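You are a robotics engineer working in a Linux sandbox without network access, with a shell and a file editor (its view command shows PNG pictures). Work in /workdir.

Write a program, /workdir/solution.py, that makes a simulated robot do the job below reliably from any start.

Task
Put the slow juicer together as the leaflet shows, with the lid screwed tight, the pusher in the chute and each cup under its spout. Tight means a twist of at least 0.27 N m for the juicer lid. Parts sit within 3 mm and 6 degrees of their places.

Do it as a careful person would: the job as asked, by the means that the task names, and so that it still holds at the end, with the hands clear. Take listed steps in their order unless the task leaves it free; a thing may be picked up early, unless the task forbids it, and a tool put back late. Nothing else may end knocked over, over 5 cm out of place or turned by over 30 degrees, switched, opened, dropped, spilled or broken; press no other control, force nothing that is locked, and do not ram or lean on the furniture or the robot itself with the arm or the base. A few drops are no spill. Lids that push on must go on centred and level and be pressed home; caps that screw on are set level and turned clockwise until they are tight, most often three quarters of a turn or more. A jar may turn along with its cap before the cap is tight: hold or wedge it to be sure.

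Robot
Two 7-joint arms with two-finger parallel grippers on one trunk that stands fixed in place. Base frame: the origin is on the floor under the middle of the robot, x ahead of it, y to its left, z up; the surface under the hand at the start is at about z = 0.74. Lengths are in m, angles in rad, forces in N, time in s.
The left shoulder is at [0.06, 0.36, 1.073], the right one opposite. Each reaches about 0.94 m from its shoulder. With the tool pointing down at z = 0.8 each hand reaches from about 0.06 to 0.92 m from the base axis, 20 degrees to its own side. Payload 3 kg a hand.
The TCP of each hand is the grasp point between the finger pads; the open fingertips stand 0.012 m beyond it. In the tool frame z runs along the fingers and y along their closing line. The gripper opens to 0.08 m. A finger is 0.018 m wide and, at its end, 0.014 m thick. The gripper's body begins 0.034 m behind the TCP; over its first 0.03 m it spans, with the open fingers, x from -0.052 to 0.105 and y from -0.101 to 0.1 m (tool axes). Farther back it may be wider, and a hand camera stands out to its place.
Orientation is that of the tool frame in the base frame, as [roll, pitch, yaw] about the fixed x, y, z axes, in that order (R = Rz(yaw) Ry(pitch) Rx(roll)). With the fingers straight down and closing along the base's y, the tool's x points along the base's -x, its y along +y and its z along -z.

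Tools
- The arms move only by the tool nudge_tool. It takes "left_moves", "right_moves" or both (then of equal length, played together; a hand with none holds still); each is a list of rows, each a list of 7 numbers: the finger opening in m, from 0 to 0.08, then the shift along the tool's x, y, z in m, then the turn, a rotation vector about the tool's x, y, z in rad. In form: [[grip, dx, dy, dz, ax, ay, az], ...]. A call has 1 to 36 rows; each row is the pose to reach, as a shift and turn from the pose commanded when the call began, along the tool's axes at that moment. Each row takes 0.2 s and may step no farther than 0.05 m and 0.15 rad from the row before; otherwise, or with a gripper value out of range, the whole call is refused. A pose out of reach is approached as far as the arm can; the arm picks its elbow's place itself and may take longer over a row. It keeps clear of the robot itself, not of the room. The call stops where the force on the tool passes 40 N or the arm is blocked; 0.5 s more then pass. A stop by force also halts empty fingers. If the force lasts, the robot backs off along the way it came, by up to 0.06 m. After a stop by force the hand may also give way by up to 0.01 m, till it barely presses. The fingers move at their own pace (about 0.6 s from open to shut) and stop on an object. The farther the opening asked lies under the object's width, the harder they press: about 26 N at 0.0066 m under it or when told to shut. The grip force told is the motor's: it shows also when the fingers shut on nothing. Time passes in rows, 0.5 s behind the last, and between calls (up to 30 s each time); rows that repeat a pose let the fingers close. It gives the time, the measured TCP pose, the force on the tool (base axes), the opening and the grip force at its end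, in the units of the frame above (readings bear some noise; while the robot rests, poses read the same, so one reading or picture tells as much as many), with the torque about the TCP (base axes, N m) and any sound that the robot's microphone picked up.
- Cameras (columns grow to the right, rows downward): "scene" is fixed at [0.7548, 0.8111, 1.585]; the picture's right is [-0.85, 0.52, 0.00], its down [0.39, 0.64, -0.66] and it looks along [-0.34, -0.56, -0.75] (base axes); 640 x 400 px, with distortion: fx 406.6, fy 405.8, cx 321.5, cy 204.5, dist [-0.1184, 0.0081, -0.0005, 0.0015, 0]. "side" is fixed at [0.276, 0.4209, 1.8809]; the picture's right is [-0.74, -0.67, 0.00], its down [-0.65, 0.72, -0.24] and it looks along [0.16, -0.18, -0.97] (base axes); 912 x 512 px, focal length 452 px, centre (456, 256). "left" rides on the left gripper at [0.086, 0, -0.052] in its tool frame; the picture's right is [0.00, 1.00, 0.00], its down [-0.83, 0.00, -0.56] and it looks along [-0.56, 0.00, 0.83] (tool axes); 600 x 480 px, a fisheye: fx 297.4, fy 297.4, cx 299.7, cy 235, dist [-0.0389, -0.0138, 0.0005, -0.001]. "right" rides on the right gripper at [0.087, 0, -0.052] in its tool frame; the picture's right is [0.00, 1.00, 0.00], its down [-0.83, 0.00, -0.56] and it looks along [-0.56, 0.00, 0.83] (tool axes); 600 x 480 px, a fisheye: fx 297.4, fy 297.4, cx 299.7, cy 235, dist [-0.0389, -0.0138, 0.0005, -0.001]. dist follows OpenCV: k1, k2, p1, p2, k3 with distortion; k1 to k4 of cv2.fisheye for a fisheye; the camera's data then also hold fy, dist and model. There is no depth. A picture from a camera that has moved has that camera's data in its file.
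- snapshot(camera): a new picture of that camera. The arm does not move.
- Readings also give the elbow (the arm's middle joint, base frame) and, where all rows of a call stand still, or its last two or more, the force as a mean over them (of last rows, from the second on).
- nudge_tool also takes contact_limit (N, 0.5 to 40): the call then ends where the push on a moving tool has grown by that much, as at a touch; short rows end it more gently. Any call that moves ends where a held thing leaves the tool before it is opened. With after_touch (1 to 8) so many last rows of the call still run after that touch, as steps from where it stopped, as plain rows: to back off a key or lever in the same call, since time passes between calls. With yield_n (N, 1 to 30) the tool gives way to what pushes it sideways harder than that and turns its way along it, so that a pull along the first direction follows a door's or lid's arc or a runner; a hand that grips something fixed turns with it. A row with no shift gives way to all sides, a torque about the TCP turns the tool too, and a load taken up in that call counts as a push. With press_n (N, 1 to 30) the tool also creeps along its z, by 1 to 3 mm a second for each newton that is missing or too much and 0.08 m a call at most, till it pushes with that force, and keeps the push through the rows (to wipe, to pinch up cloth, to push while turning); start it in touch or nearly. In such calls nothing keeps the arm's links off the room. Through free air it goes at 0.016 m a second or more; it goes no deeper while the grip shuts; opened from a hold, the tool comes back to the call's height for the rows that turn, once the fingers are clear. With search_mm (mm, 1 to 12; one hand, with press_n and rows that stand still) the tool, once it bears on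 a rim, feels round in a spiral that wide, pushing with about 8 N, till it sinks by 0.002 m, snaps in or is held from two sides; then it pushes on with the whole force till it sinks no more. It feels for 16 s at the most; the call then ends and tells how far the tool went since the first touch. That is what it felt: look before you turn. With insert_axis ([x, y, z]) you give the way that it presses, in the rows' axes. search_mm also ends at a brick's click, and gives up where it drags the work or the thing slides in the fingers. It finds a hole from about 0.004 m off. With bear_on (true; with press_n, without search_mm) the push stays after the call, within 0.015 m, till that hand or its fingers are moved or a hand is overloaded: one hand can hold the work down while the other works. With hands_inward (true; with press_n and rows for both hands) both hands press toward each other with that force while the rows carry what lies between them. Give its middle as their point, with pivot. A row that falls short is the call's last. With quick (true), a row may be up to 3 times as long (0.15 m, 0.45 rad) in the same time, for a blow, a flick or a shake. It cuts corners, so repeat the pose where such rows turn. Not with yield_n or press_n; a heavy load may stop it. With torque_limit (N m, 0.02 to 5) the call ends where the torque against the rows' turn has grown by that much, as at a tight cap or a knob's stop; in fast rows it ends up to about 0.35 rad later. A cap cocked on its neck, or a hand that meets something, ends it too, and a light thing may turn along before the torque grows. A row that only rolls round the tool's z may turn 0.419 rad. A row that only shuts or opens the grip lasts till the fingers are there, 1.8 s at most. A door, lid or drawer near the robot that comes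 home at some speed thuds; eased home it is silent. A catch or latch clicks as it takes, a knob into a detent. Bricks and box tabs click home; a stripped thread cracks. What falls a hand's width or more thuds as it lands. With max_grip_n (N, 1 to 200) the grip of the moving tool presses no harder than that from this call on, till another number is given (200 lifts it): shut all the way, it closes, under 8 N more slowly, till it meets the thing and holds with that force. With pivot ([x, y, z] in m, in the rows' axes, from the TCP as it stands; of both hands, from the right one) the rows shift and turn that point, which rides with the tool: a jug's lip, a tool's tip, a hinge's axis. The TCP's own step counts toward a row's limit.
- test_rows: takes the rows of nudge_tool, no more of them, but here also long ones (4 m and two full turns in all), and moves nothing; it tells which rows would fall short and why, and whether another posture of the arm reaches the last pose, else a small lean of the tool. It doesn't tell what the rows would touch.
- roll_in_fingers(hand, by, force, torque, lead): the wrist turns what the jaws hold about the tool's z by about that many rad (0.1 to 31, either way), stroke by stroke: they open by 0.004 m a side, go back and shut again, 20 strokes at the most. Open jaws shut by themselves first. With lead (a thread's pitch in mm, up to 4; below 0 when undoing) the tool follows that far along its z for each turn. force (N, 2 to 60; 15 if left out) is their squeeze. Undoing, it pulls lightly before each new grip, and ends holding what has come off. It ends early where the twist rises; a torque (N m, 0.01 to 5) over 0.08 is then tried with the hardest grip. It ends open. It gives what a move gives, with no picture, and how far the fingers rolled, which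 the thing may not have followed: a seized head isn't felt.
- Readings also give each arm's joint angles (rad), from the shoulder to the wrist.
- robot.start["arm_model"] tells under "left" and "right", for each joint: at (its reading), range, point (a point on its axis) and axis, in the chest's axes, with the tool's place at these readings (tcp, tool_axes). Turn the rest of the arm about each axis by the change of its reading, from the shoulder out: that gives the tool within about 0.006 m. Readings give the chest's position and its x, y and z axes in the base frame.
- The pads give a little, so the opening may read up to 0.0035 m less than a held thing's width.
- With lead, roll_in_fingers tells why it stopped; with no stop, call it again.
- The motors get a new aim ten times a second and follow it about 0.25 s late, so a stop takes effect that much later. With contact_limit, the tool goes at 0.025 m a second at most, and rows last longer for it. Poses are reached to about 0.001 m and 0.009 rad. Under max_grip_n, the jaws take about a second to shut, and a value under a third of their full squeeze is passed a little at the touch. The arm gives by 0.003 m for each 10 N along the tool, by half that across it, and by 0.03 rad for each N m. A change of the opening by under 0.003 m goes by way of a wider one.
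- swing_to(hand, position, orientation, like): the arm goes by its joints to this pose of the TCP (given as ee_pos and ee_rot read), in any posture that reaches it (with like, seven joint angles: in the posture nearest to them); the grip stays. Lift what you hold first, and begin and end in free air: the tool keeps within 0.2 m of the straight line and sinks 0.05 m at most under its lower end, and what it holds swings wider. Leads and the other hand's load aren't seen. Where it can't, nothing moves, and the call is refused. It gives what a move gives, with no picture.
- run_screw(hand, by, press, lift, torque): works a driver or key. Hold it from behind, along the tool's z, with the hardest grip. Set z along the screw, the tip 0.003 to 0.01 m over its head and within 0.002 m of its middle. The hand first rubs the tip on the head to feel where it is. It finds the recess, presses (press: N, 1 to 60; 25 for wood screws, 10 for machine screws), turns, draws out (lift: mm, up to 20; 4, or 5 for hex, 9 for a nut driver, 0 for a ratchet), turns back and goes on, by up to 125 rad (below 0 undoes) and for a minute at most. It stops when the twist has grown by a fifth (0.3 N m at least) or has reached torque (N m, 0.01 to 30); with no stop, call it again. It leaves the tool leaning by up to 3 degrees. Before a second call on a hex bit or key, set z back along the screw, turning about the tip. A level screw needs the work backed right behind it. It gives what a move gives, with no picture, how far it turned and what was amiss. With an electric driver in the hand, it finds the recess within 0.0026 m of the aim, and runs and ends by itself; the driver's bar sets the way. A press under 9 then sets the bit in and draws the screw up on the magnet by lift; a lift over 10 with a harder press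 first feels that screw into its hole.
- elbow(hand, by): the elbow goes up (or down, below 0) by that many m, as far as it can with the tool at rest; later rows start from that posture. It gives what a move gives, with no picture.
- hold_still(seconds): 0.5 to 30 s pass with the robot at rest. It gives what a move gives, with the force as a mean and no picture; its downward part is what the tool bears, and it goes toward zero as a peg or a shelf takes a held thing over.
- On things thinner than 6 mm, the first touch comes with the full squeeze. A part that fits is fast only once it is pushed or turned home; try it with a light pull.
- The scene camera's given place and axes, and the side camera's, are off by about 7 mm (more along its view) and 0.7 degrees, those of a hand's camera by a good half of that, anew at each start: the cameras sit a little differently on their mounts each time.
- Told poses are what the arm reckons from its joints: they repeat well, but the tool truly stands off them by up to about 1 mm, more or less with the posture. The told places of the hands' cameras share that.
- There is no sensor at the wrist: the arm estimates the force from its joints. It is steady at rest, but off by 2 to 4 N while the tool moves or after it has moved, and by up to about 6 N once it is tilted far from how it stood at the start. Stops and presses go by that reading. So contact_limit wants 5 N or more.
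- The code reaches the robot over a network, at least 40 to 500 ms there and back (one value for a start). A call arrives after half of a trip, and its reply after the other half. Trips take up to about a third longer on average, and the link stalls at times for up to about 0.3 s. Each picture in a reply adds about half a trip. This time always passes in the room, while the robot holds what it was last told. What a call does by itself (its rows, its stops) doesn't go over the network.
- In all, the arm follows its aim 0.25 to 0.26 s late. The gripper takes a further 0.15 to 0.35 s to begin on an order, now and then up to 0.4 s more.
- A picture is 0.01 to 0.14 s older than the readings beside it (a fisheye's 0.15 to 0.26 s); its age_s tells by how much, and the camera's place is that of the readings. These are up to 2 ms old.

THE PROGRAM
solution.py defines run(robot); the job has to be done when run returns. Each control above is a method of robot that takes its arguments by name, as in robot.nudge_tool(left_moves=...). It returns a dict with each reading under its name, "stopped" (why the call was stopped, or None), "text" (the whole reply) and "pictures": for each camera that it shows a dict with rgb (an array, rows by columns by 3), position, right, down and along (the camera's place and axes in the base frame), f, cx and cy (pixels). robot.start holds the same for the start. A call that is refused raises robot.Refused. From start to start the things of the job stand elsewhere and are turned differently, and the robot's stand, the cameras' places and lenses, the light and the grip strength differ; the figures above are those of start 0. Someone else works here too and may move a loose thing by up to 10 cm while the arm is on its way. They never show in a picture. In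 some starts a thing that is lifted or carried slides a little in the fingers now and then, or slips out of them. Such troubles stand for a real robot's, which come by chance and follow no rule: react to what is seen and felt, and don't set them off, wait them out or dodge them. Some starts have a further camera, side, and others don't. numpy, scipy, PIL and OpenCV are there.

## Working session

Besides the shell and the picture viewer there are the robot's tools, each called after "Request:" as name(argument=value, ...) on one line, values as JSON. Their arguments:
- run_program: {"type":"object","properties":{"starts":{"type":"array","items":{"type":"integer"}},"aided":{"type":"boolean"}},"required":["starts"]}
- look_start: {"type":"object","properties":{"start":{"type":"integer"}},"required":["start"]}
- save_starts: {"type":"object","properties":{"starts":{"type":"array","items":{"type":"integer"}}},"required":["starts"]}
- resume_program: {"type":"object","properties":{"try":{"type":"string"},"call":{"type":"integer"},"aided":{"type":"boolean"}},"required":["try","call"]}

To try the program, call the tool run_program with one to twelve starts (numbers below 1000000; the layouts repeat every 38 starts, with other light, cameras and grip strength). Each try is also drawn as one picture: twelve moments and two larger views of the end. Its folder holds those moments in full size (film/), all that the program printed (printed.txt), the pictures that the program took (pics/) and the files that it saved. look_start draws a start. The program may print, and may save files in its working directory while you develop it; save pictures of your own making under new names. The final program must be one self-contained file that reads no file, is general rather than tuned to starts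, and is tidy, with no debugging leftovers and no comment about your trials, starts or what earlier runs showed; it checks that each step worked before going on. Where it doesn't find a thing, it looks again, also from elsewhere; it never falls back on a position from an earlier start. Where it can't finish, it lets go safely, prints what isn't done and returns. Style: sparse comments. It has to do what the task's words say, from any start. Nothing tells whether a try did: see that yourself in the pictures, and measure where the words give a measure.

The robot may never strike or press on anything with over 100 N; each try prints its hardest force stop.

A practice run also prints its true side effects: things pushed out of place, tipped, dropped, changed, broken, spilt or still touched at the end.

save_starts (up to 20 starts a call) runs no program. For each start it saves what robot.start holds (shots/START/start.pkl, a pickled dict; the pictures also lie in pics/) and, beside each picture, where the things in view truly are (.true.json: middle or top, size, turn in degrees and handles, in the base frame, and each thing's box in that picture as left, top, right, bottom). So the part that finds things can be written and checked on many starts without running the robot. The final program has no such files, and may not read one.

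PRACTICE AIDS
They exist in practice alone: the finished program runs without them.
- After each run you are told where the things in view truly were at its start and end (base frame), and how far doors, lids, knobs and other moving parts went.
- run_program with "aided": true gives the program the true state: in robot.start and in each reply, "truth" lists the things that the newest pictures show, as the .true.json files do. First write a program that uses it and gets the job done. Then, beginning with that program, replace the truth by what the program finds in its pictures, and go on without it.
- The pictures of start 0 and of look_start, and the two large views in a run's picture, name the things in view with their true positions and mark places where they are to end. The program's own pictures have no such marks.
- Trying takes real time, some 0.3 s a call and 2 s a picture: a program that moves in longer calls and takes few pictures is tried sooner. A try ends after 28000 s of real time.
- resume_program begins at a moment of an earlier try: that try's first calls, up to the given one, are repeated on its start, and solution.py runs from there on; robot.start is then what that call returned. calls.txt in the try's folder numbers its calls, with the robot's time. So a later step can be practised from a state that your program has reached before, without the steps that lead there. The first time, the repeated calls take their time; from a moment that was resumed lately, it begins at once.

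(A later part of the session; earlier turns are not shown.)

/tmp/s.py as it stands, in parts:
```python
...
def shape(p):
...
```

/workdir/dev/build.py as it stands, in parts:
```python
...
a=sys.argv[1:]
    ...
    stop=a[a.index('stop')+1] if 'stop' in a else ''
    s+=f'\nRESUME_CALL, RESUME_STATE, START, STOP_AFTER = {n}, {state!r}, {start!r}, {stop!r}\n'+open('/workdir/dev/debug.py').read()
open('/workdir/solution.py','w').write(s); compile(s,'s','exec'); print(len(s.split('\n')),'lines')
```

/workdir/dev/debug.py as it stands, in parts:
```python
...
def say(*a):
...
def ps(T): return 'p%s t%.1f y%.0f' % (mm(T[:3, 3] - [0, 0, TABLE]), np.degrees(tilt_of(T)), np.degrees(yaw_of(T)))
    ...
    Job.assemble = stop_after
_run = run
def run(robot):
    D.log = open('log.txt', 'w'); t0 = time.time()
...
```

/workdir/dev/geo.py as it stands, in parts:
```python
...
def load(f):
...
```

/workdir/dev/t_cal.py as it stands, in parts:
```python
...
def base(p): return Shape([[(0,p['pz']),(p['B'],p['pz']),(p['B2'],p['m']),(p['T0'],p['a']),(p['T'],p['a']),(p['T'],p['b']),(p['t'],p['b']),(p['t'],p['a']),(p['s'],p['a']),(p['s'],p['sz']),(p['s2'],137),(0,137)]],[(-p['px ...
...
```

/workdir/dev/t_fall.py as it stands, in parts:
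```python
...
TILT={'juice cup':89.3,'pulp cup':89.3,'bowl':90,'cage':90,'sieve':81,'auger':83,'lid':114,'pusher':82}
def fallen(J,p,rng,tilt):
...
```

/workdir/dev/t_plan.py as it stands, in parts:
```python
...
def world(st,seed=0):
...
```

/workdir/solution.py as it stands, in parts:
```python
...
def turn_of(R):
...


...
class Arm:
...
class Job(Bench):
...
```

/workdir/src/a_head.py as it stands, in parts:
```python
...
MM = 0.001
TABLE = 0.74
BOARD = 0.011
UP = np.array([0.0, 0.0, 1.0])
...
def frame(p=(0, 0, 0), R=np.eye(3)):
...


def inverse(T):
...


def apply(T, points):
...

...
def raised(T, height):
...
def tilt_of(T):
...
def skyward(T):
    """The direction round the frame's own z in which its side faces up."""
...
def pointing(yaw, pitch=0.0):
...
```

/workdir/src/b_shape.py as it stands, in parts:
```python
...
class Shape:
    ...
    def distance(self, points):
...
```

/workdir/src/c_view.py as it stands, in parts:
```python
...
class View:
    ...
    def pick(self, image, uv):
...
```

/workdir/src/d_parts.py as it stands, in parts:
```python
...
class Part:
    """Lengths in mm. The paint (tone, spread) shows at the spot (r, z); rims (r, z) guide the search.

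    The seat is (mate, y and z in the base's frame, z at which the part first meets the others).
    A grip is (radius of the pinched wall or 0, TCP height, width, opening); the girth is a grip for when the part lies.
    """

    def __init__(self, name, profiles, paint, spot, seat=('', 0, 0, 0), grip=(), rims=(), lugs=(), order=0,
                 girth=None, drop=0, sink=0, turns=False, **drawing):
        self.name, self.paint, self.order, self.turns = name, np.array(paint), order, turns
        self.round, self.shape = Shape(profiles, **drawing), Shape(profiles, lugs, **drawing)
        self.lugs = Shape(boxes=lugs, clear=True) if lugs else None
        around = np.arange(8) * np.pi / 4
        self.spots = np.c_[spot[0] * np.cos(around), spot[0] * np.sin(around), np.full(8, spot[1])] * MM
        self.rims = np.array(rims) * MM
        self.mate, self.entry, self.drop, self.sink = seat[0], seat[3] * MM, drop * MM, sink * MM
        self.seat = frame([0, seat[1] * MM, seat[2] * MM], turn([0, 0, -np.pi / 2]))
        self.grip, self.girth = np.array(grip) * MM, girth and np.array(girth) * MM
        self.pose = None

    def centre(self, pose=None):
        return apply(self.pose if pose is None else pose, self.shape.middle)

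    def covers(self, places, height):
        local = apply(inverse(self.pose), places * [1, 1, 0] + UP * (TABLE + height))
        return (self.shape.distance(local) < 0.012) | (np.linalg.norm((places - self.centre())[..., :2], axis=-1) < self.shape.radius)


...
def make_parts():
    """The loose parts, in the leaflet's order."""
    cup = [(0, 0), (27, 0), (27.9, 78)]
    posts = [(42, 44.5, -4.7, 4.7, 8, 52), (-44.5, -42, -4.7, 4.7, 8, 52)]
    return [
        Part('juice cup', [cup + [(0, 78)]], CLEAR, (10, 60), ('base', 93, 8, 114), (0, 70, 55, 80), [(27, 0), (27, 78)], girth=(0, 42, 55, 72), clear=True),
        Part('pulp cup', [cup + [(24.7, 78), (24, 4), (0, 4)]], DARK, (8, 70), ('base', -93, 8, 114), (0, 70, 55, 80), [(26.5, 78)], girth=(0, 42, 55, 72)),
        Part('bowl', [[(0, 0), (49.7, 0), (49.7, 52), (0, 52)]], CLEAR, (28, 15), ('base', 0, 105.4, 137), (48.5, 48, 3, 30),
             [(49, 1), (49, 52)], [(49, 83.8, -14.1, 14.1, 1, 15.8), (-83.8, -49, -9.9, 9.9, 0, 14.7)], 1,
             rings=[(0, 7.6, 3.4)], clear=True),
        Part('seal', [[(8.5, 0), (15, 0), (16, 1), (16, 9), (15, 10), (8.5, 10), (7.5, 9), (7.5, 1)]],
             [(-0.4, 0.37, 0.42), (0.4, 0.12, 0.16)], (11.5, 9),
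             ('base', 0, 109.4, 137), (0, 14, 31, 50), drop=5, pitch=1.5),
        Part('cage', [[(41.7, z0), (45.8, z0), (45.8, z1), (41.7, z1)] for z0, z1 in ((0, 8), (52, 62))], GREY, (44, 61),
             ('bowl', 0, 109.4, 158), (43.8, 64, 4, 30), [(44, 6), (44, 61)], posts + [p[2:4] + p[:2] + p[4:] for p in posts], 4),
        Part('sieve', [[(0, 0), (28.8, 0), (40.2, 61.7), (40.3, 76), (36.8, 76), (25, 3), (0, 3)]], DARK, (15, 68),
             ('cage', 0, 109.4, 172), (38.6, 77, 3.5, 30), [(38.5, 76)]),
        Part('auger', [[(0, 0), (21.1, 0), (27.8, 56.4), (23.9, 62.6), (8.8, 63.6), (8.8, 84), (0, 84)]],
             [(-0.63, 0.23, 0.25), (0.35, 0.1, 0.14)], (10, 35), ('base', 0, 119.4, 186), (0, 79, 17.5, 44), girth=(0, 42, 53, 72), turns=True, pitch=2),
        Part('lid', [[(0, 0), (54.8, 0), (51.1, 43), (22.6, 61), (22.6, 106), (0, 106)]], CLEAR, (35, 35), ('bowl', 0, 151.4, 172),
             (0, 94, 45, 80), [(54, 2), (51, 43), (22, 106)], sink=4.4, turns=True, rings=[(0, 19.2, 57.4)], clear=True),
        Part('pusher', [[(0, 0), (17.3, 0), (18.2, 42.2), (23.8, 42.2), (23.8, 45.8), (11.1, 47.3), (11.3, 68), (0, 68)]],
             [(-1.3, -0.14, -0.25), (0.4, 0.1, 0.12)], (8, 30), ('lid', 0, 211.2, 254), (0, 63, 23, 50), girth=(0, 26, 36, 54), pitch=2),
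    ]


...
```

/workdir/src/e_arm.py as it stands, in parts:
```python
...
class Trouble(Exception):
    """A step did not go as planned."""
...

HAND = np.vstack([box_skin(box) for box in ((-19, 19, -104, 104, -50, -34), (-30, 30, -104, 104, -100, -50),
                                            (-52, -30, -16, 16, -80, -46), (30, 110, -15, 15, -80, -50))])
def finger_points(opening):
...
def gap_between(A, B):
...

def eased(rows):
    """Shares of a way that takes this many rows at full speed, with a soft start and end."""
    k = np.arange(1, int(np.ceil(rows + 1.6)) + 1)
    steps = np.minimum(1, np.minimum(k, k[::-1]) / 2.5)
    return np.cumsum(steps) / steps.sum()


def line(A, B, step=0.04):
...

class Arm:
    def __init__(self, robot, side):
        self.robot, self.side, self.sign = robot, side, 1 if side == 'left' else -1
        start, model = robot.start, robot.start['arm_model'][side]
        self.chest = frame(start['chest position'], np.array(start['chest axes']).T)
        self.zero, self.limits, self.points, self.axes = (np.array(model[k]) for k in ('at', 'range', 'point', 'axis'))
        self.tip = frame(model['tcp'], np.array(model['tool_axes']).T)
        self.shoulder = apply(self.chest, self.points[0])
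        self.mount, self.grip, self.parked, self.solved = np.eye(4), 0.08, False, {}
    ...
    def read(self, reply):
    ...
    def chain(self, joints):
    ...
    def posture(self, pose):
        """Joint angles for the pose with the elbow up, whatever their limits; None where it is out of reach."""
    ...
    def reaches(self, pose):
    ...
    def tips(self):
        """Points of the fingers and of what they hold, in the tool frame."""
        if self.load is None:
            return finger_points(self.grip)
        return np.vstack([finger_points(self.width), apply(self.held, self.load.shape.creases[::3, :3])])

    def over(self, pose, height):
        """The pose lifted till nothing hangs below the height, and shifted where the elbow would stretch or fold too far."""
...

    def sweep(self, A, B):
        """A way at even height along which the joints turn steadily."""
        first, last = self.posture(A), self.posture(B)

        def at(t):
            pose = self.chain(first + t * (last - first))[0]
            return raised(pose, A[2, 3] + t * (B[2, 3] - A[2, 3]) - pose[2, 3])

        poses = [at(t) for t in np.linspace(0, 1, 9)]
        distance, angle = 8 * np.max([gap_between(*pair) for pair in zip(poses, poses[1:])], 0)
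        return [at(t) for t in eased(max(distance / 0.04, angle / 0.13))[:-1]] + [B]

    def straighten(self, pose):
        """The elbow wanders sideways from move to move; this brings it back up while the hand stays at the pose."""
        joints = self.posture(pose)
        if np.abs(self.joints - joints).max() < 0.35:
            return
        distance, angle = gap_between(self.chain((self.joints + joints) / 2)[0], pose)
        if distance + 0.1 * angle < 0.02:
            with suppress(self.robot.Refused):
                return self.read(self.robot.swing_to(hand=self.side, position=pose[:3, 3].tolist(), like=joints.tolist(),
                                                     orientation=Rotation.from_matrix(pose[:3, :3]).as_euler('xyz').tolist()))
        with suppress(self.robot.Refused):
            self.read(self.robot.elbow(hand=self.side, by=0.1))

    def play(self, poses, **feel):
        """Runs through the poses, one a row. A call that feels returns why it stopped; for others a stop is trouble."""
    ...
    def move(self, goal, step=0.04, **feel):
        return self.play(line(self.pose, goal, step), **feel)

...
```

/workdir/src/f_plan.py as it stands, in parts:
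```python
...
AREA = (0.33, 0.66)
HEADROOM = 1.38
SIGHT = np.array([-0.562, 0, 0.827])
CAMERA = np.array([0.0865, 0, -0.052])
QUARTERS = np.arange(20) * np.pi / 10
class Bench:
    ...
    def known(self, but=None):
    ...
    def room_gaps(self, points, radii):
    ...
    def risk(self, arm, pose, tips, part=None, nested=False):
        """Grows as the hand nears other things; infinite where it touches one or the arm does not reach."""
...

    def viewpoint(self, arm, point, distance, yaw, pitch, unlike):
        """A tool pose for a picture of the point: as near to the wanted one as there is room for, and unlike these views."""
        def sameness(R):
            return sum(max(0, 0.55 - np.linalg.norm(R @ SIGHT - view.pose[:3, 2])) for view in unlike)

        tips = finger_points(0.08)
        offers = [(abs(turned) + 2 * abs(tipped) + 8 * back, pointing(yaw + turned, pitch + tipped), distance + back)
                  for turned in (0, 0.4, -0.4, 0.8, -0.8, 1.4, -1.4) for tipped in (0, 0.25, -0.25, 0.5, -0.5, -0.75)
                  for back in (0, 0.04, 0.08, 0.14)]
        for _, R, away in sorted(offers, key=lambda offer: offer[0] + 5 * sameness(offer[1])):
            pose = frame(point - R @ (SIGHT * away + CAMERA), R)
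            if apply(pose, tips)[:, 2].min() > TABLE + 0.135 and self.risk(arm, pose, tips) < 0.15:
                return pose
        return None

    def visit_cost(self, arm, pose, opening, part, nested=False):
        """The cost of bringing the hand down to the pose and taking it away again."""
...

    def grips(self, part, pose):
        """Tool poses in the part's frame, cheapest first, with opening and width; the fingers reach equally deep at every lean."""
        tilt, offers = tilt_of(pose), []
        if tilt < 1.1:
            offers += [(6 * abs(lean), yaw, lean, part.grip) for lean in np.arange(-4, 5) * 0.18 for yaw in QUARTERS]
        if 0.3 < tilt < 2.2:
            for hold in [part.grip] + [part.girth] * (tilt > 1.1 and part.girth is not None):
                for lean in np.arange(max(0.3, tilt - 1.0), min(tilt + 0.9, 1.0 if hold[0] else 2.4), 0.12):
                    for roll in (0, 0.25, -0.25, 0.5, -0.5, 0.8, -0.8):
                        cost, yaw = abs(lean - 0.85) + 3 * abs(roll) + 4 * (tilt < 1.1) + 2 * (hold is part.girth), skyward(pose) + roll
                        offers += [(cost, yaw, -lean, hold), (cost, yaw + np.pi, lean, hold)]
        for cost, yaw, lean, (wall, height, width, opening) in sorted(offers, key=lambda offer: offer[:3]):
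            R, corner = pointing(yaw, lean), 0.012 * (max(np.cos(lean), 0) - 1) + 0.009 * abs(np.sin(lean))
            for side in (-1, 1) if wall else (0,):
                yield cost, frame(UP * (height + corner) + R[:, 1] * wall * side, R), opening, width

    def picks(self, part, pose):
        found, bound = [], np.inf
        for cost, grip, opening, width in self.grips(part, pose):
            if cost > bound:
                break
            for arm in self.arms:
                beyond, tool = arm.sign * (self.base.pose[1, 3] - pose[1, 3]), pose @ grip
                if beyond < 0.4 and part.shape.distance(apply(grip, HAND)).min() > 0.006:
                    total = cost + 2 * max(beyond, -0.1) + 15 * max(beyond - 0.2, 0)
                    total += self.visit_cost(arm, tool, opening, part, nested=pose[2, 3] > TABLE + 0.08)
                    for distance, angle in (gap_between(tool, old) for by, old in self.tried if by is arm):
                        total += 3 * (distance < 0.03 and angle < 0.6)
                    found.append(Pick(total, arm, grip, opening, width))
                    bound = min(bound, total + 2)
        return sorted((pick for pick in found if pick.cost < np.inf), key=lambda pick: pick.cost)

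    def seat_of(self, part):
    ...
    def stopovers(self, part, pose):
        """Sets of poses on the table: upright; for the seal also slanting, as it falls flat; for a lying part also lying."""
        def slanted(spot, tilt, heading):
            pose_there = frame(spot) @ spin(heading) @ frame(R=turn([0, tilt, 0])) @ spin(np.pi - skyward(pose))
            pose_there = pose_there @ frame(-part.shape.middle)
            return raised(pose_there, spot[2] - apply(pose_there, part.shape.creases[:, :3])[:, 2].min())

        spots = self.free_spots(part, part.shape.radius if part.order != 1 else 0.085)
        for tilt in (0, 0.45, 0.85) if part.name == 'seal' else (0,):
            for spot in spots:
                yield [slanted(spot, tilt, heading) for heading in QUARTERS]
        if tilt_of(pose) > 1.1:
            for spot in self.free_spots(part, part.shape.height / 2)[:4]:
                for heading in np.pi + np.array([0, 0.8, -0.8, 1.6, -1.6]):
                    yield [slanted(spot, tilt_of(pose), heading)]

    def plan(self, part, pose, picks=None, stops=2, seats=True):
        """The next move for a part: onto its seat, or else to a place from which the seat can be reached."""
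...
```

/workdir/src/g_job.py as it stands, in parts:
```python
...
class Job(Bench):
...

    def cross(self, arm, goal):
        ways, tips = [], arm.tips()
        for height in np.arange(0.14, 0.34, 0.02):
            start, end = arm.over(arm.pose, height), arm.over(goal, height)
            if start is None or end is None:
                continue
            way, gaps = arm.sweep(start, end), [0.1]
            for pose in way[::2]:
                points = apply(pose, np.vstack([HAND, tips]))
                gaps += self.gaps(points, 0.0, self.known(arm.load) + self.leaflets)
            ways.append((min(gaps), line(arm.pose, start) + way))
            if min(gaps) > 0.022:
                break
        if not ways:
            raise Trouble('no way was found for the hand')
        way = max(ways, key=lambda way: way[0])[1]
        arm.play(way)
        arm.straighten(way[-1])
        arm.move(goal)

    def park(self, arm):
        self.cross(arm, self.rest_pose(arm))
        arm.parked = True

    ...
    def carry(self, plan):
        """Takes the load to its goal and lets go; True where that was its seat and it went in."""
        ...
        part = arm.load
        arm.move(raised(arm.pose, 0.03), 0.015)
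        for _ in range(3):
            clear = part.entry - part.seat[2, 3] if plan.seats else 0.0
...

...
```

View /workdir/runs/014_start0/film.png

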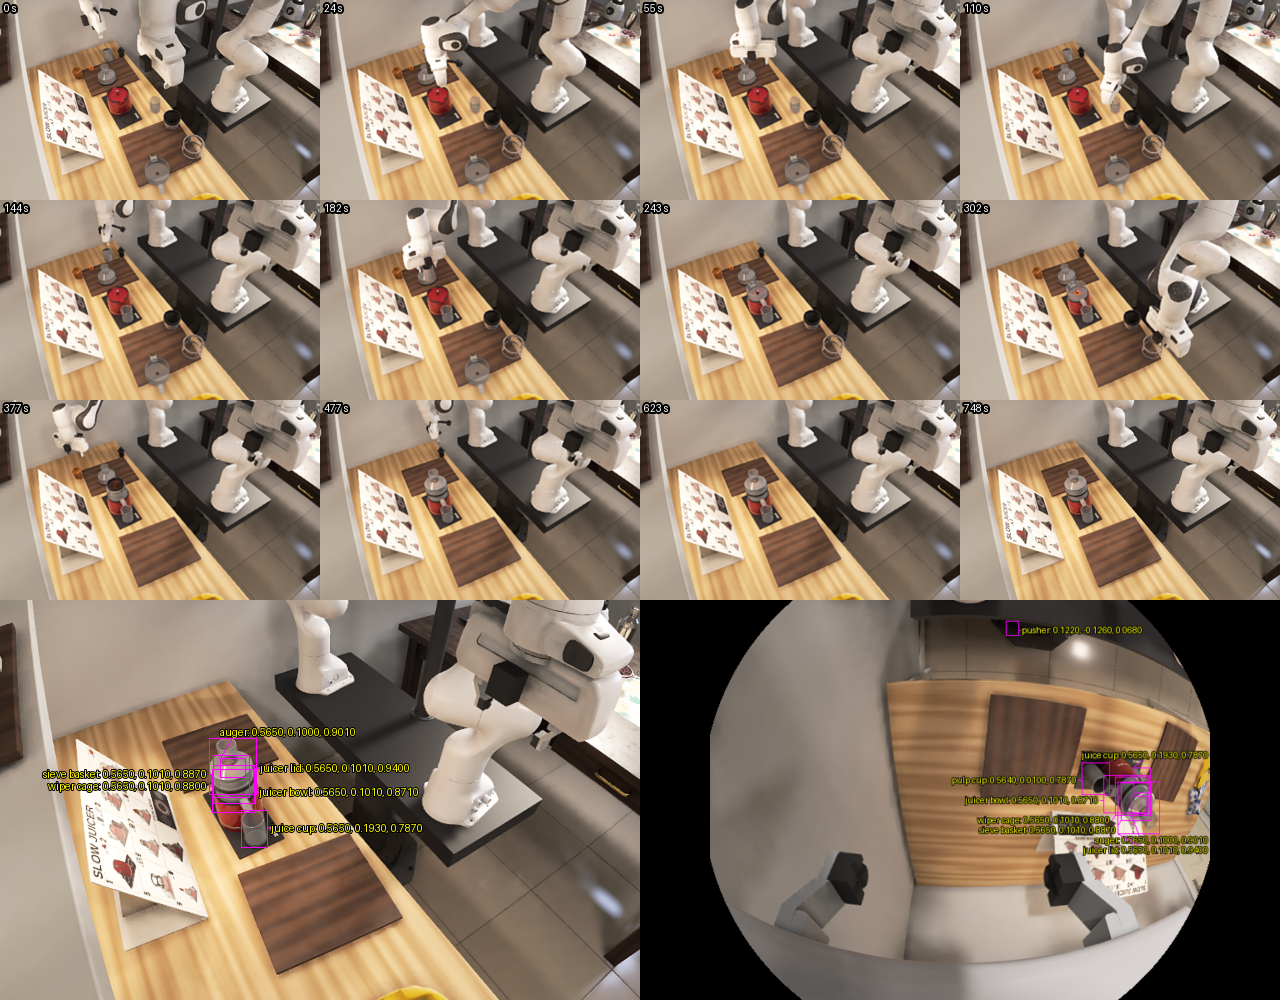

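```bash
cd /workdir && cp -r src src_v2 && cat > /tmp/ed.py <<'EOF'
def sub(f, a, b, n=1):
    p=f'/workdir/{f}'; s=open(p).read(); assert s.count(a)>=1, ('missing', f, a); assert n==0 or s.count(a)==n, ('count', s.count(a), a); open(p,'w').write(s.replace(a,b))
def between(f, a, b, new):
    p=f'/workdir/{f}'; s=open(p).read(); i=s.index(a); j=s.index(b,i) if b else len(s); open(p,'w').write(s[:i]+new+s[j:])
EOF
cat > /tmp/e1.py <<'EOF'
exec(open('/tmp/ed.py').read())
sub('src/f_plan.py', "for hold in [part.grip] + [part.girth] * (tilt > 1.1 and part.girth is not None):", "for hold in [part.grip] if tilt < 1.1 or part.girth is None else [part.grip, part.girth]:")
between('src/e_arm.py', 'def eased(rows):', 'class Arm:', '''def paced(poses, step=0.04):
    """Rows along a chain of poses, with a soft start and end."""
    gaps = np.array([gap_between(*pair) for pair in zip(poses, poses[1:])])
    marks = np.r_[0, np.cumsum((gaps / [step, 0.125]).max(1))]
    if marks[-1] < 0.005:
        return []
    k = np.arange(1, int(np.ceil(marks[-1] + 1.6)) + 1)
    gone = np.cumsum(np.minimum(1, np.minimum(k, k[::-1]) / 2.5))
    places = np.interp(gone / gone[-1] * marks[-1], marks, np.arange(len(poses)))
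    return [between(poses[i], poses[i + 1], t - i) for t, i in zip(places, np.minimum(places.astype(int), len(poses) - 2))]


''')
between('src/e_arm.py', '    def sweep(self, A, B):', '    def straighten', '''    def sweep(self, A, B):
        """Poses at even height from A to B along which the joints turn steadily."""
        first, last = self.posture(A), self.posture(B)
        poses = [self.chain(first + t * (last - first))[0] for t in SHARES]
        return [A] + [raised(pose, A[2, 3] + t * (B[2, 3] - A[2, 3]) - pose[2, 3]) for t, pose in zip(SHARES, poses)][1:-1] + [B]

''')
sub('src/e_arm.py', "return self.play(line(self.pose, goal, step), **feel)", "return self.play(paced([self.pose, goal], step), **feel)")
sub('src/e_arm.py', "HAND = np.vstack(", "SHARES = np.linspace(0, 1, 21)\nHAND = np.vstack(")
sub('src/e_arm.py', "        return np.vstack([finger_points(self.width), apply(self.held, self.load.shape.creases[::3, :3])])",
 "        points = self.load.shape.creases[::4, :3]\n        return np.vstack([finger_points(self.width), apply(self.held, np.vstack([points, points[::2] * [0.45, 0.45, 1], points[::2] * [1, 1, 0.5]]))])")
sub('src/f_plan.py', "    def viewpoint(self", '''    def high_way(self, arm, goal):
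        """A way across the table that passes over everything."""
        ways, points = [], np.vstack([HAND, arm.tips()])
        for height in np.arange(0.14, 0.34, 0.02):
            start, end = arm.over(arm.pose, height), arm.over(goal, height)
            if start is not None and end is not None:
                way = arm.sweep(start, end)
                gaps = [gap for pose in way for gap in self.gaps(apply(pose, points), 0.0, self.known(arm.load) + self.leaflets)]
                ways.append((min(gaps + [0.1]), way))
                if ways[-1][0] > BERTH:
                    break
        if not ways:
            raise Trouble('no way was found for the hand')
        return max(ways, key=lambda way: way[0])[1]

    def least_lift(self, arm, pose):
        """The lift, perhaps below zero, from which upward the hand and its load are clear."""
        points = apply(pose, np.vstack([HAND, arm.tips()]))
        lifts = TABLE + BOARD + 0.018 - points[:, 2].min() + np.arange(0, 0.32, 0.012)
        blocked = np.zeros(len(lifts), bool)
        for thing in self.known(arm.load) + self.leaflets:
            near = points[np.linalg.norm((points - thing.pose[:3, 3])[:, :2], axis=1) < (0.33 if thing in self.leaflets else 0.15)]
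            blocked |= (thing.shape.distance(apply(inverse(thing.pose), near + UP * lifts[:, None, None])) < BERTH).any(1)
        return lifts[0] + 0.012 * max(np.flatnonzero(blocked) + 1, default=0)

    def low_way(self, arm, goal):
        """A short way that keeps the load near the table, round things rather than over them; None where there is none."""
        if arm.posture(arm.pose) is None or arm.posture(goal) is None or len(self.known()) <= len(self.parts):
            return None
        direct, offers = arm.sweep(arm.pose, goal), []
        aside = np.cross(UP, goal[:3, 3] - arm.pose[:3, 3])
        for bow in (0, 0.2, -0.2, 0.4, -0.4):
            way = [frame(pose[:3, 3] + aside * bow * np.sin(np.pi * t), pose[:3, :3]) for t, pose in zip(SHARES, direct)]
            places = np.array([pose[:3, 3] for pose in way])
            if bow and places[:, 0].min() < min(0.36, places[[0, -1], 0].min()) - 0.002:
                continue
            heights = places[:, 2] + [self.least_lift(arm, pose) for pose in way]
            heights[[0, -1]] = np.maximum(heights, places[:, 2])[[0, -1]]
            gone = np.r_[0, np.cumsum(np.linalg.norm(np.diff(places[:, :2], axis=0), axis=1))]
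            heights = (heights - 1.5 * np.abs(gone - gone[:, None])).max(1)
            way = [raised(pose, height - pose[2, 3]) for pose, height in zip(way, heights)]
            offers.append((sum((pose @ arm.held)[2, 3] - TABLE for pose in paced(way)), way))
        for _, way in sorted(offers, key=lambda offer: offer[0]):
            if all(self.risk(arm, pose, np.zeros((1, 3)), arm.load) < np.inf for pose in way[1:-1]):
                return way
        return None

    def viewpoint(self''')
sub('src/f_plan.py', "HEADROOM = 1.38\n", "HEADROOM = 1.38\nBERTH = 0.022\n")
between('src/g_job.py', '    def cross(self, arm, goal):', '    def park', '''    def cross(self, arm, goal):
        way = arm.load and self.low_way(arm, goal) or self.high_way(arm, goal)
        arm.play(paced([arm.pose, way[0]]) + paced(way))
        arm.straighten(way[-1])
        arm.move(goal)

''')
sub('src/g_job.py', "        arm.move(raised(arm.pose, 0.03), 0.015)\n        for _ in range(3):", "        arm.move(raised(arm.pose, 0.018), 0.015)\n        for _ in range(3):")
EOF
python3 /tmp/e1.py && grep -n "line(" src/*.py | grep -v "outline\|box_lines\|polylines" ; cat dev/util.py | head -30
cat > dev/t_way.py <<'EOF'
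from t_plan import *
for st in map(int,sys.argv[1:]):
    J=world(st); print(st,end=': '); t0=time.time()
    for p in J.parts:
        if p.pose is None: p.pose=frame([5,5,0])
    for p in J.parts:
        if p.pose[0,3]<4:
            P=J.plan(p,p.pose); arm=P.pick.arm; arm.pose=raised(p.pose@P.pick.grip,0.018); arm.load=p; arm.held=inverse(P.pick.grip); arm.width=P.pick.width
            goal=raised(P.goal@P.pick.grip,(p.entry-p.seat[2,3])*P.seats+0.03); t1=time.time()
            w=J.low_way(arm,goal)
            if w is None: print(p.name[:5],'NONE',end=' | ')
            else:
                rows=paced([arm.pose,w[0]])+paced(w); z=[(T@arm.held)[2,3]-TABLE for T in rows]
                G=np.array([gap_between(a,b) for a,b in zip([arm.pose]+rows,rows)]).max(0); assert G[0]<0.048 and G[1]<0.145,G
                print(p.name[:5],''.join(str(min(9,int(v/0.03))) for v in z),'%.1fs'%(time.time()-t1),end=' | ')
            arm.load=None
        p.pose=J.seat_of(p); J.seated.append(p)
    print(flush=True)
EOF
cd dev && (python3 t_way.py 0 1 2 3 4 5 > /tmp/a.txt 2>&1 & python3 t_way.py 10 11 13 18 19 8 > /tmp/b.txt 2>&1; wait; cat /tmp/a.txt /tmp/b.txt)
```

```text
import sys, glob, pickle, json, time
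sys.path.insert(0,'/workdir/dev')
from geo import load, runpics
from mont import mont
def src(*names):
    return '\n'.join(open(f).read() for n in names for f in sorted(glob.glob(f'/workdir/src/{n}*.py')))
exec(src('a','b','c'))
# camera in the tool frame, from the start readings
def cam_in_tool(side,start):
    s=pickle.load(open(f'/workdir/shots/{start}/start.pkl','rb')); p=s['pictures'][side]
    T=frame(s[side+'_ee_pos'],Rotation.from_euler('xyz',s[side+'_ee_rot']).as_matrix())
    return inverse(T)@frame(p['position'],np.array([p[k] for k in ('right','down','along')]).T)
def mkview(pic,start,opening=0.08,mount=np.eye(4)):
    side='left' if 'left' in pic['file'] else 'right'
    told=frame(pic['position'],np.array([pic[k] for k in ('right','down','along')]).T)
    v=View(pic,told@inverse(cam_in_tool(side,start)),opening,mount); v.pic=pic; v.side=side
    return v
def overlay(v,items,size=470,pad=10,whole=False):
    es=[(v.project(apply(T,e[0])),e[2]) for S,T in items for e in [v.edges(S,T)]]
    uv=np.vstack([e[0] for e in es]); w=np.concatenate([e[1] for e in es])
    if whole or len(uv)==0: lo=np.zeros(2); k=size/600; sz=(size,int(size*0.8))
    else: lo=uv.min(0)-pad; k=size/(uv.max(0)+pad-lo).max(); sz=(size,size)
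    rgb=np.float32(v.pic['rgb'])*(0.6+0.4*v.free[...,None])
    im=cv2.warpAffine(rgb,np.array([[k,0,-k*lo[0]],[0,k,-k*lo[1]]]),sz,flags=cv2.INTER_CUBIC); im=(255*(np.clip(im,0,255)/255.)**0.75).astype(np.uint8)[:,:,::-1].copy()
    for u,ww in zip((uv-lo)*k,w): cv2.circle(im,(int(round(u[0]*8)),int(round(u[1]*8))),6,(0,255,0) if ww>0.5 else (255,120,0),-1,cv2.LINE_AA,3)
    return np.ascontiguousarray(im[::-1,::-1])
def vec(T): return np.round(np.r_[T[:3,3],turn_of(T[:3,:3])]*1000,1)
np.set_printoptions(suppress=True,linewidth=200,precision=3)
0: juice 0000012344 0.3s | pulp  111111111111112344 0.2s | bowl 0000011112344555 0.3s | seal 1222221112234456666 0.4s | cage 00000001233456666 0.4s | sieve 000123456666 0.6s | auger 0000000123456677 0.5s | lid 00000000112233455666777777 0.8s | pushe 00000000002345678999 0.5s | 
1: juice 000000012344 0.3s | pulp  00111101123344 0.3s | bowl 0001112344555 0.3s | seal 011223456666 0.7s | cage 11111111123456666 0.5s | sieve 0000123456666 0.7s | auger 11111111111111111111110 0.2s | lid 00000000011122334566777777 0.7s | pushe 00000000012345678999 0.5s | 
2: juice 000001112344 0.3s | pulp  00000112344 0.2s | bowl 000011112334445555 0.3s | seal 0000012333234566666 0.5s | cage 0000001234456666 0.5s | sieve 0013456666 0.7s | auger 111111233322111111111110 0.4s | lid 000000112233455667777777 0.9s | pushe 0000012345678999 0.6s | 
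3: juice 000111123444 0.3s | pulp  01111111111112344 0.2s | bowl 000012345555 0.3s | seal 122223332112345666 0.5s | cage 1111111111234456666 0.5s | sieve 11111123466666 1.0s | auger 1111111111111111111110 0.3s | lid 000000111223344566777777 0.9s | pushe 00000001235678999 0.8s | 
4: juice 00001234455444 0.3s | pulp  00000123321112344 0.2s | bowl 000000000000112222233344455555 0.3s | seal 11112233333445666 0.5s | cage 1111111111123456666 0.3s | sieve 000123456666 1.0s | auger 000000000111111122211233332210 0.3s | lid 000112222334456667777777 0.9s | pushe 0012345678999 0.6s | 
5: juice 00123223444444 0.3s | pulp  00000012344 0.3s | bowl 00001233445555 0.3s | seal 00011123355666 0.4s | cage 00000000001123456666 0.4s | sieve 113456666 0.8s | auger 0000000000123456677 0.4s | lid 111111111111111112345677777 0.5s | pushe 1112245678999 1.0s | 
10: juice 000001110123444444 0.3s | pulp  001111111223444 0.3s | bowl 0000000000001112233444555555 0.3s | seal 11111222333456666 0.4s | cage 001111111123456666 0.4s | sieve 000123456666 0.8s | auger 0000000000123456677 0.5s | lid 000000000112233455666777777 0.8s | pushe 00000000012345678999 0.4s | 
11: juice 0000000012344444 0.4s | pulp  00000012344 0.2s | bowl 11111111112112333444555555 0.4s | seal 0122344566666 0.7s | cage 00000123456666 0.6s | sieve 00123456666 1.0s | auger 00000000000123456677 0.5s | lid 000011122222334566777777 0.7s | pushe 1112345678999 1.0s | 
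13: juice 000012344444 0.2s | pulp  00000000012344 0.3s | bowl 00000000112334455555 0.3s | seal 111111111113455666 0.4s | cage 000001233456666 0.5s | sieve 00123456666 0.8s | auger 0000000000123456677 0.4s | lid 000000011223345566777777 0.8s | pushe 000000000001235678999 0.4s | 
18: juice 00000123444444 0.3s | pulp  00001210000012344 0.2s | bowl 00000000012333344445555555 0.4s | seal 0000011100123345666 0.4s | cage 00000000123456666 0.5s | sieve 00123456666 0.8s | auger 0001234466667 1.1s | lid 1111111111111123344566777777 0.7s | pushe 000001234678999 0.6s | 
19: juice 000123444444 0.3s | pulp  00000000012344 0.3s | bowl 00000000012334445555 0.4s | seal 0112344321110012355666 0.3s | cage 000123456666 0.6s | sieve 00012345566666 1.0s | auger 000000123456677 0.4s | lid 111111111111111111112345667777777 0.6s | pushe 000000011235678999 0.5s | 
8: juice 000111234555544 0.3s | pulp  000012344 0.4s | bowl 001233333445555 0.5s | seal 01122321111111111111123456666 0.4s | cage 111223456666 0.8s | sieve 0000123456666 0.8s | auger 01123345566666677 1.1s | lid 00000111222223345566777777 0.8s | pushe 0000011235678999 0.6s | 
```

```bash
cd /workdir && python3 dev/build.py && cat > dev/t_why.py <<'EOF'
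from t_fall import *
from collections import Counter
def why(J,p):
    C=Counter(); best=[]
    for cost,grip,opening,width in J.grips(p,p.pose):
        T=p.pose@grip
        for arm in J.arms:
            if arm.sign*(J.base.pose[1,3]-p.pose[1,3])>0.4: continue
            tips=apply(T,finger_points(opening)); hand=apply(T,HAND); r=[]
            if p.shape.distance(apply(grip,HAND)).min()<=0.006: C['self']+=1; continue
            if min(J.room_gaps(tips,0))<0: C['tips-table']+=1; continue
            if min(J.room_gaps(hand,0.004))<0: C['hand-room']+=1; continue
            g=[o.name for o in J.known(p) if min(J.gaps(tips,0.002,[o])+J.gaps(hand,0.004,[o])+[1])<0]
            if g: C['hit '+g[0]]+=1; continue
            q=arm.posture(T)
            if q is None: C['noik']+=1; continue
            if not arm.reaches(T):
                m=np.minimum(q-arm.limits[:,0],arm.limits[:,1]-q)-[0.2,0.2,0.2,0.155,0.2,0.2,0.18]
                C['q%d'%(m.argmin()+1) if m.min()<0 else 'q5big' if abs(q[4])>=1.7 else 'stretch']+=1; continue
            if J.risk(arm,T,finger_points(opening),p)==np.inf: C['links']+=1; continue
            C['ok' if J.visit_cost(arm,T,opening,p)<np.inf else 'approach']+=1
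    return dict(C.most_common())
if __name__=='__main__':
  rng=np.random.default_rng(int(sys.argv[1])); names=sys.argv[3:]; n=bad=0
  for k in range(int(sys.argv[2])):
    st=rng.integers(20); J=world(st)
    for p in J.parts:
        if p.name in names and p.pose is not None:
            p.pose=T=fallen(J,p,rng,TILT[p.name]); n+=1
            if T is not None and not J.picks(p,T):
                bad+=1; print(p.name,'(%d %.0f,%.0f z%.0f h%.0f)'%(st,*(1000*(p.centre(T)-J.base.pose[:3,3])),np.degrees(np.arctan2(T[1,2],T[0,2]))),'base %.2f'%J.base.pose[0,3],why(J,p),flush=True)
        p.pose=J.seat_of(p); J.seated.append(p)
  print(bad,'of',n)
EOF
cd dev && (python3 t_why.py 1 20 'juice cup' sieve > /tmp/a.txt 2>&1 & python3 t_why.py 2 16 auger pusher bowl cage lid > /tmp/b.txt 2>&1; wait; cat /tmp/a.txt /tmp/b.txt); python3 -c "
from t_plan import *
J=world(0); print(J.arms[0].limits, J.arms[1].limits)"
```

```text
1498 lines
juice cup (9 -75,-112 z27 h122) base 0.52 {'self': 728, 'tips-table': 104, 'hit base': 40, 'hand-room': 24}
juice cup (15 138,-15 z27 h33) base 0.61 {'self': 728, 'tips-table': 160, 'hand-room': 8}
juice cup (17 -22,-285 z38 h-125) base 0.56 {'self': 728, 'tips-table': 104, 'hit pulp cup': 42, 'hand-room': 22}
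juice cup (15 136,60 z27 h7) base 0.61 {'self': 728, 'tips-table': 128, 'hand-room': 40}
sieve (15 -121,107 z36 h11) base 0.61 {'hit base': 102, 'tips-table': 80, 'hand-room': 76, 'hit juice cup': 22}
sieve (8 -171,-32 z36 h-5) base 0.56 {'hit base': 140, 'tips-table': 80, 'hand-room': 56, 'hit pulp cup': 2, 'hit bowl': 2}
juice cup (17 -34,-474 z27 h7) base 0.56 {'self': 364, 'tips-table': 54, 'hit pulp cup': 18, 'hand-room': 12}
juice cup (6 -4,-143 z38 h160) base 0.67 {'self': 728, 'tips-table': 88, 'hit base': 52, 'hand-room': 28}
juice cup (11 -23,152 z38 h143) base 0.56 {'self': 728, 'tips-table': 88, 'hit cage': 36, 'hand-room': 32, 'hit sieve': 8, 'hit base': 4}
juice cup (1 -104,53 z27 h-87) base 0.61 {'self': 728, 'tips-table': 104, 'hit base': 40, 'hand-room': 24}
10 of 40
lid (16 -49,-204 z54 h42) base 0.47 {'self': 224, 'tips-table': 80, 'hit base': 18, 'hand-room': 12, 'hit pulp cup': 2}
bowl (5 72,99 z61 h15) base 0.52 {'hand-room': 82, 'self': 56, 'noik': 30, 'tips-table': 28, 'links': 22, 'approach': 5, 'stretch': 1}
lid (5 185,-308 z54 h17) base 0.52 {'self': 224, 'tips-table': 48, 'hand-room': 38, 'noik': 26}
bowl (17 -9,168 z61 h-114) base 0.56 {'hit base': 108, 'self': 56, 'hand-room': 36, 'tips-table': 24}
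cage (17 -105,86 z46 h21) base 0.56 {'hit base': 96, 'tips-table': 64, 'hand-room': 46, 'hit juice cup': 18}
auger (17 88,-40 z26 h-111) base 0.56 {'self': 560, 'hit base': 140, 'tips-table': 120, 'hand-room': 74, 'hit pulp cup': 2}
lid (17 -130,-154 z54 h-6) base 0.56 {'self': 224, 'tips-table': 72, 'hand-room': 22, 'hit base': 10, 'hit pulp cup': 8}
pusher (17 -96,-80 z22 h116) base 0.56 {'tips-table': 424, 'self': 280, 'hit base': 158, 'hand-room': 34}
lid (2 65,-178 z54 h-132) base 0.61 {'self': 224, 'tips-table': 80, 'hand-room': 18, 'noik': 7, 'q7': 4, 'q5big': 2, 'q6': 1}
pusher (2 -119,-66 z22 h107) base 0.61 {'tips-table': 424, 'self': 280, 'hit base': 158, 'hand-room': 34}
lid (8 68,-163 z54 h152) base 0.56 {'self': 224, 'tips-table': 56, 'hit base': 30, 'hand-room': 26}
lid (6 -95,-94 z54 h52) base 0.67 {'self': 224, 'tips-table': 48, 'hit base': 34, 'hand-room': 30}
lid (10 -101,-126 z54 h33) base 0.47 {'self': 224, 'tips-table': 48, 'hand-room': 34, 'hit base': 30}
auger (9 73,-158 z37 h-52) base 0.52 {'self': 560, 'hit lid': 142, 'tips-table': 108, 'hand-room': 54, 'hit pulp cup': 18, 'hit base': 14}
lid (9 -11,-239 z54 h115) base 0.52 {'self': 224, 'tips-table': 96, 'hit pulp cup': 10, 'hand-room': 6}
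cage (13 -71,244 z57 h-122) base 0.52 {'hit sieve': 100, 'tips-table': 64, 'hand-room': 28, 'hit base': 14, 'hit juice cup': 10, 'hit bowl': 8}
bowl (7 72,142 z87 h-133) base 0.47 {'hit base': 124, 'self': 56, 'hand-room': 28, 'hit juice cup': 16}
17 of 80
[[-2.862  2.862]
 [-1.728  1.728]
 [-2.862  2.862]
 [ 0.105  3.037]
 [-2.862  2.862]
 [-0.576  3.124]
 [-3.648  2.077]] [[-2.862  2.862]
 [-1.728  1.728]
 [-2.862  2.862]
 [ 0.105  3.037]
 [-2.862  2.862]
 [-0.576  3.124]
 [-3.648  2.077]]
```

```bash
cd /workdir && cat > /tmp/e1.py <<'EOF'
exec(open('/tmp/ed.py').read())
between('src/f_plan.py', '    def grips(self, part, pose):', '    def picks', '''    def grips(self, part, pose):
        """Tool poses in the part's frame, cheapest first, with opening and width."""
        lies, offers = tilt_of(pose) > 1.1, []
        for lean in np.arange(-26, 27) * 0.12 if lies else np.arange(-6, 7) * 0.18:
            for yaw in QUARTERS + skyward(pose) * (tilt_of(pose) > 0.3):
                R = pointing(yaw, lean)
                _, slant, down = pose[2, :3] @ R
                if down > -0.5 or abs(slant) > 0.75:
                    continue
                cost = abs(abs(lean) - 0.85) + 3 * abs(slant) if lies else 6 * abs(lean)
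                if abs(lean) < (1.1 if part.grip[0] else 2.0):
                    even_depth = UP * (0.012 * (max(np.cos(lean), 0) - 1) + 0.009 * abs(np.sin(lean)))
                    offers.append((cost, R, even_depth, part.grip))
                offers += [(cost + 2, R, -0.005 * R[:, 2], hold) for hold in part.holds if lies and (abs(lean) > 2 or not hold[0])]
        for cost, R, shift, (wall, height, width, opening) in sorted(offers, key=lambda offer: offer[0]):
            for side in (-1, 1) if wall else (0,):
                yield cost, frame(UP * height + shift + R[:, 1] * wall * side, R), opening, width

''')
sub('src/f_plan.py', "yield [slanted(spot, tilt_of(pose), heading)]", "yield [slanted(spot, tilt_of(pose) if tilt_of(pose) < 2.4 else 1.45, heading)]")
sub('src/d_parts.py', "the girth is a grip for when the part lies.", "holds are more grips, for a fallen part.")
sub('src/d_parts.py', "girth=None, drop=0", "holds=(), drop=0")
sub('src/d_parts.py', "self.grip, self.girth = np.array(grip) * MM, girth and np.array(girth) * MM", "self.grip, self.holds = np.array(grip) * MM, np.array(holds) * MM")
sub('src/d_parts.py', "girth=(0, 42, 55, 72)", "holds=[(0, 40, 55, 76), (0, 13, 55, 76)]", 2)
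sub('src/d_parts.py', "girth=(0, 42, 53, 72)", "holds=[(0, 42, 53, 72), (0, 13, 46, 68)]")
sub('src/d_parts.py', "girth=(0, 26, 36, 54)", "holds=[(0, 26, 36, 54), (0, 10, 35, 54)]")
sub('src/d_parts.py', "(38.6, 77, 3.5, 30), [(38.5, 76)])", "(38.6, 77, 3.5, 30), [(38.5, 76)], holds=[(0, 10, 62, 80)])")
sub('src/d_parts.py', "for p in posts], 4)", "for p in posts], 4, holds=[(43.8, 3, 4, 30)])")
sub('src/d_parts.py', "sink=4.4, turns=True", "holds=[(0, 82, 45, 72), (52.8, 5, 4, 30)], sink=4.4, turns=True")
EOF
python3 /tmp/e1.py && cd dev && (python3 t_why.py 1 20 'juice cup' sieve > /tmp/a.txt 2>&1 & python3 t_why.py 2 16 auger pusher bowl cage lid > /tmp/b.txt 2>&1; wait; cat /tmp/a.txt /tmp/b.txt)
```

```text
juice cup (6 -4,-143 z38 h160) base 0.67 {'self': 496, 'hit base': 138, 'tips-table': 136, 'hit lid': 78, 'hand-room': 32}
1 of 40
bowl (17 -9,168 z61 h-114) base 0.56 {'self': 80, 'hit base': 72, 'hand-room': 28, 'hit juice cup': 4}
auger (17 88,-40 z26 h-111) base 0.56 {'self': 316, 'tips-table': 280, 'hit base': 260, 'hand-room': 42, 'hit pulp cup': 2}
pusher (17 -96,-80 z22 h116) base 0.56 {'tips-table': 400, 'hit base': 226, 'self': 224, 'hand-room': 48, 'hit pulp cup': 2}
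pusher (2 -119,-66 z22 h107) base 0.61 {'tips-table': 400, 'hit base': 224, 'self': 224, 'hand-room': 42, 'hit pulp cup': 10}
bowl (7 72,142 z87 h-133) base 0.47 {'hit base': 84, 'self': 80, 'hit juice cup': 12, 'hand-room': 8}
5 of 80
```

```bash
cd /workdir && cat > /tmp/e1.py <<'EOF'
exec(open('/tmp/ed.py').read())
sub('dev/build.py', "    s+=f'\\nRESUME_CALL,", "    s+=f'\\nDROPS = {a[a.index(\"drop\")+1].split(\",\") if \"drop\" in a else []!r}\\n'\n    s+=f'\\nRESUME_CALL,")
sub('dev/debug.py', "_run = run\n", '''if DROPS:
    _play = Arm.play; rng = np.random.default_rng(); dropped = set()
    def play(arm, poses, **feel):
        part = arm.load
        if part is not None and len(poses) > 7 and not feel and part.name not in dropped and (DROPS == ['all'] or part.name.split()[0] in DROPS):
            z = np.array([(T @ arm.held)[2, 3] - TABLE for T in poses]); ks = np.flatnonzero(z > 0.09)
            if len(ks):
                dropped.add(part.name); k = min(int(rng.choice(ks)), 33); rows = []
                for i, pose in enumerate(poses[:k + 2]):
                    step = inverse(arm.pose) @ pose
                    rows.append([arm.grip if i < k - 1 else min(0.08, arm.width + 0.008), *step[:3, 3].tolist(), *turn_of(step[:3, :3]).tolist()])
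                rows += [rows[-1]] * 2
                if np.linalg.norm(rows[-1][4:]) < 3:
                    say('DROP', part.name, ps(poses[k] @ arm.held))
                    arm.read(arm.robot.nudge_tool(**{arm.side + '_moves': rows[:36]}))
                    return _play(arm, [raised(arm.pose, 0.02), raised(arm.pose, 0.03)] + [raised(arm.pose, 0.03)] * 4)
        return _play(arm, poses, **feel)
    Arm.play = play
    _assemble3 = Job.assemble
    def go_on(job, part):
        try: _assemble3(job, part)
        except Trouble as t:
            say('GIVEN UP', t)
            if part.name in ('bowl', 'cage', 'lid'): raise
    Job.assemble = go_on
_run = run
''')
EOF
python3 /tmp/e1.py && python3 dev/build.py drop all && tail -c 300 solution.py && grep -n "^DROPS" solution.py
```

```text
1527 lines
ss(base64.b64decode(START))); spy.start = {**s0, **spy.start, 'pictures': s0['pictures']}
    try: _run(spy)
    except Exception:
        say(traceback.format_exc()); raise
    pickle.dump(D.calls, open('calls.pkl', 'wb'))
    say('END real %.0f cpu %.0f' % (time.time() - t0, time.process_time()))
1356:DROPS = ['all']
```

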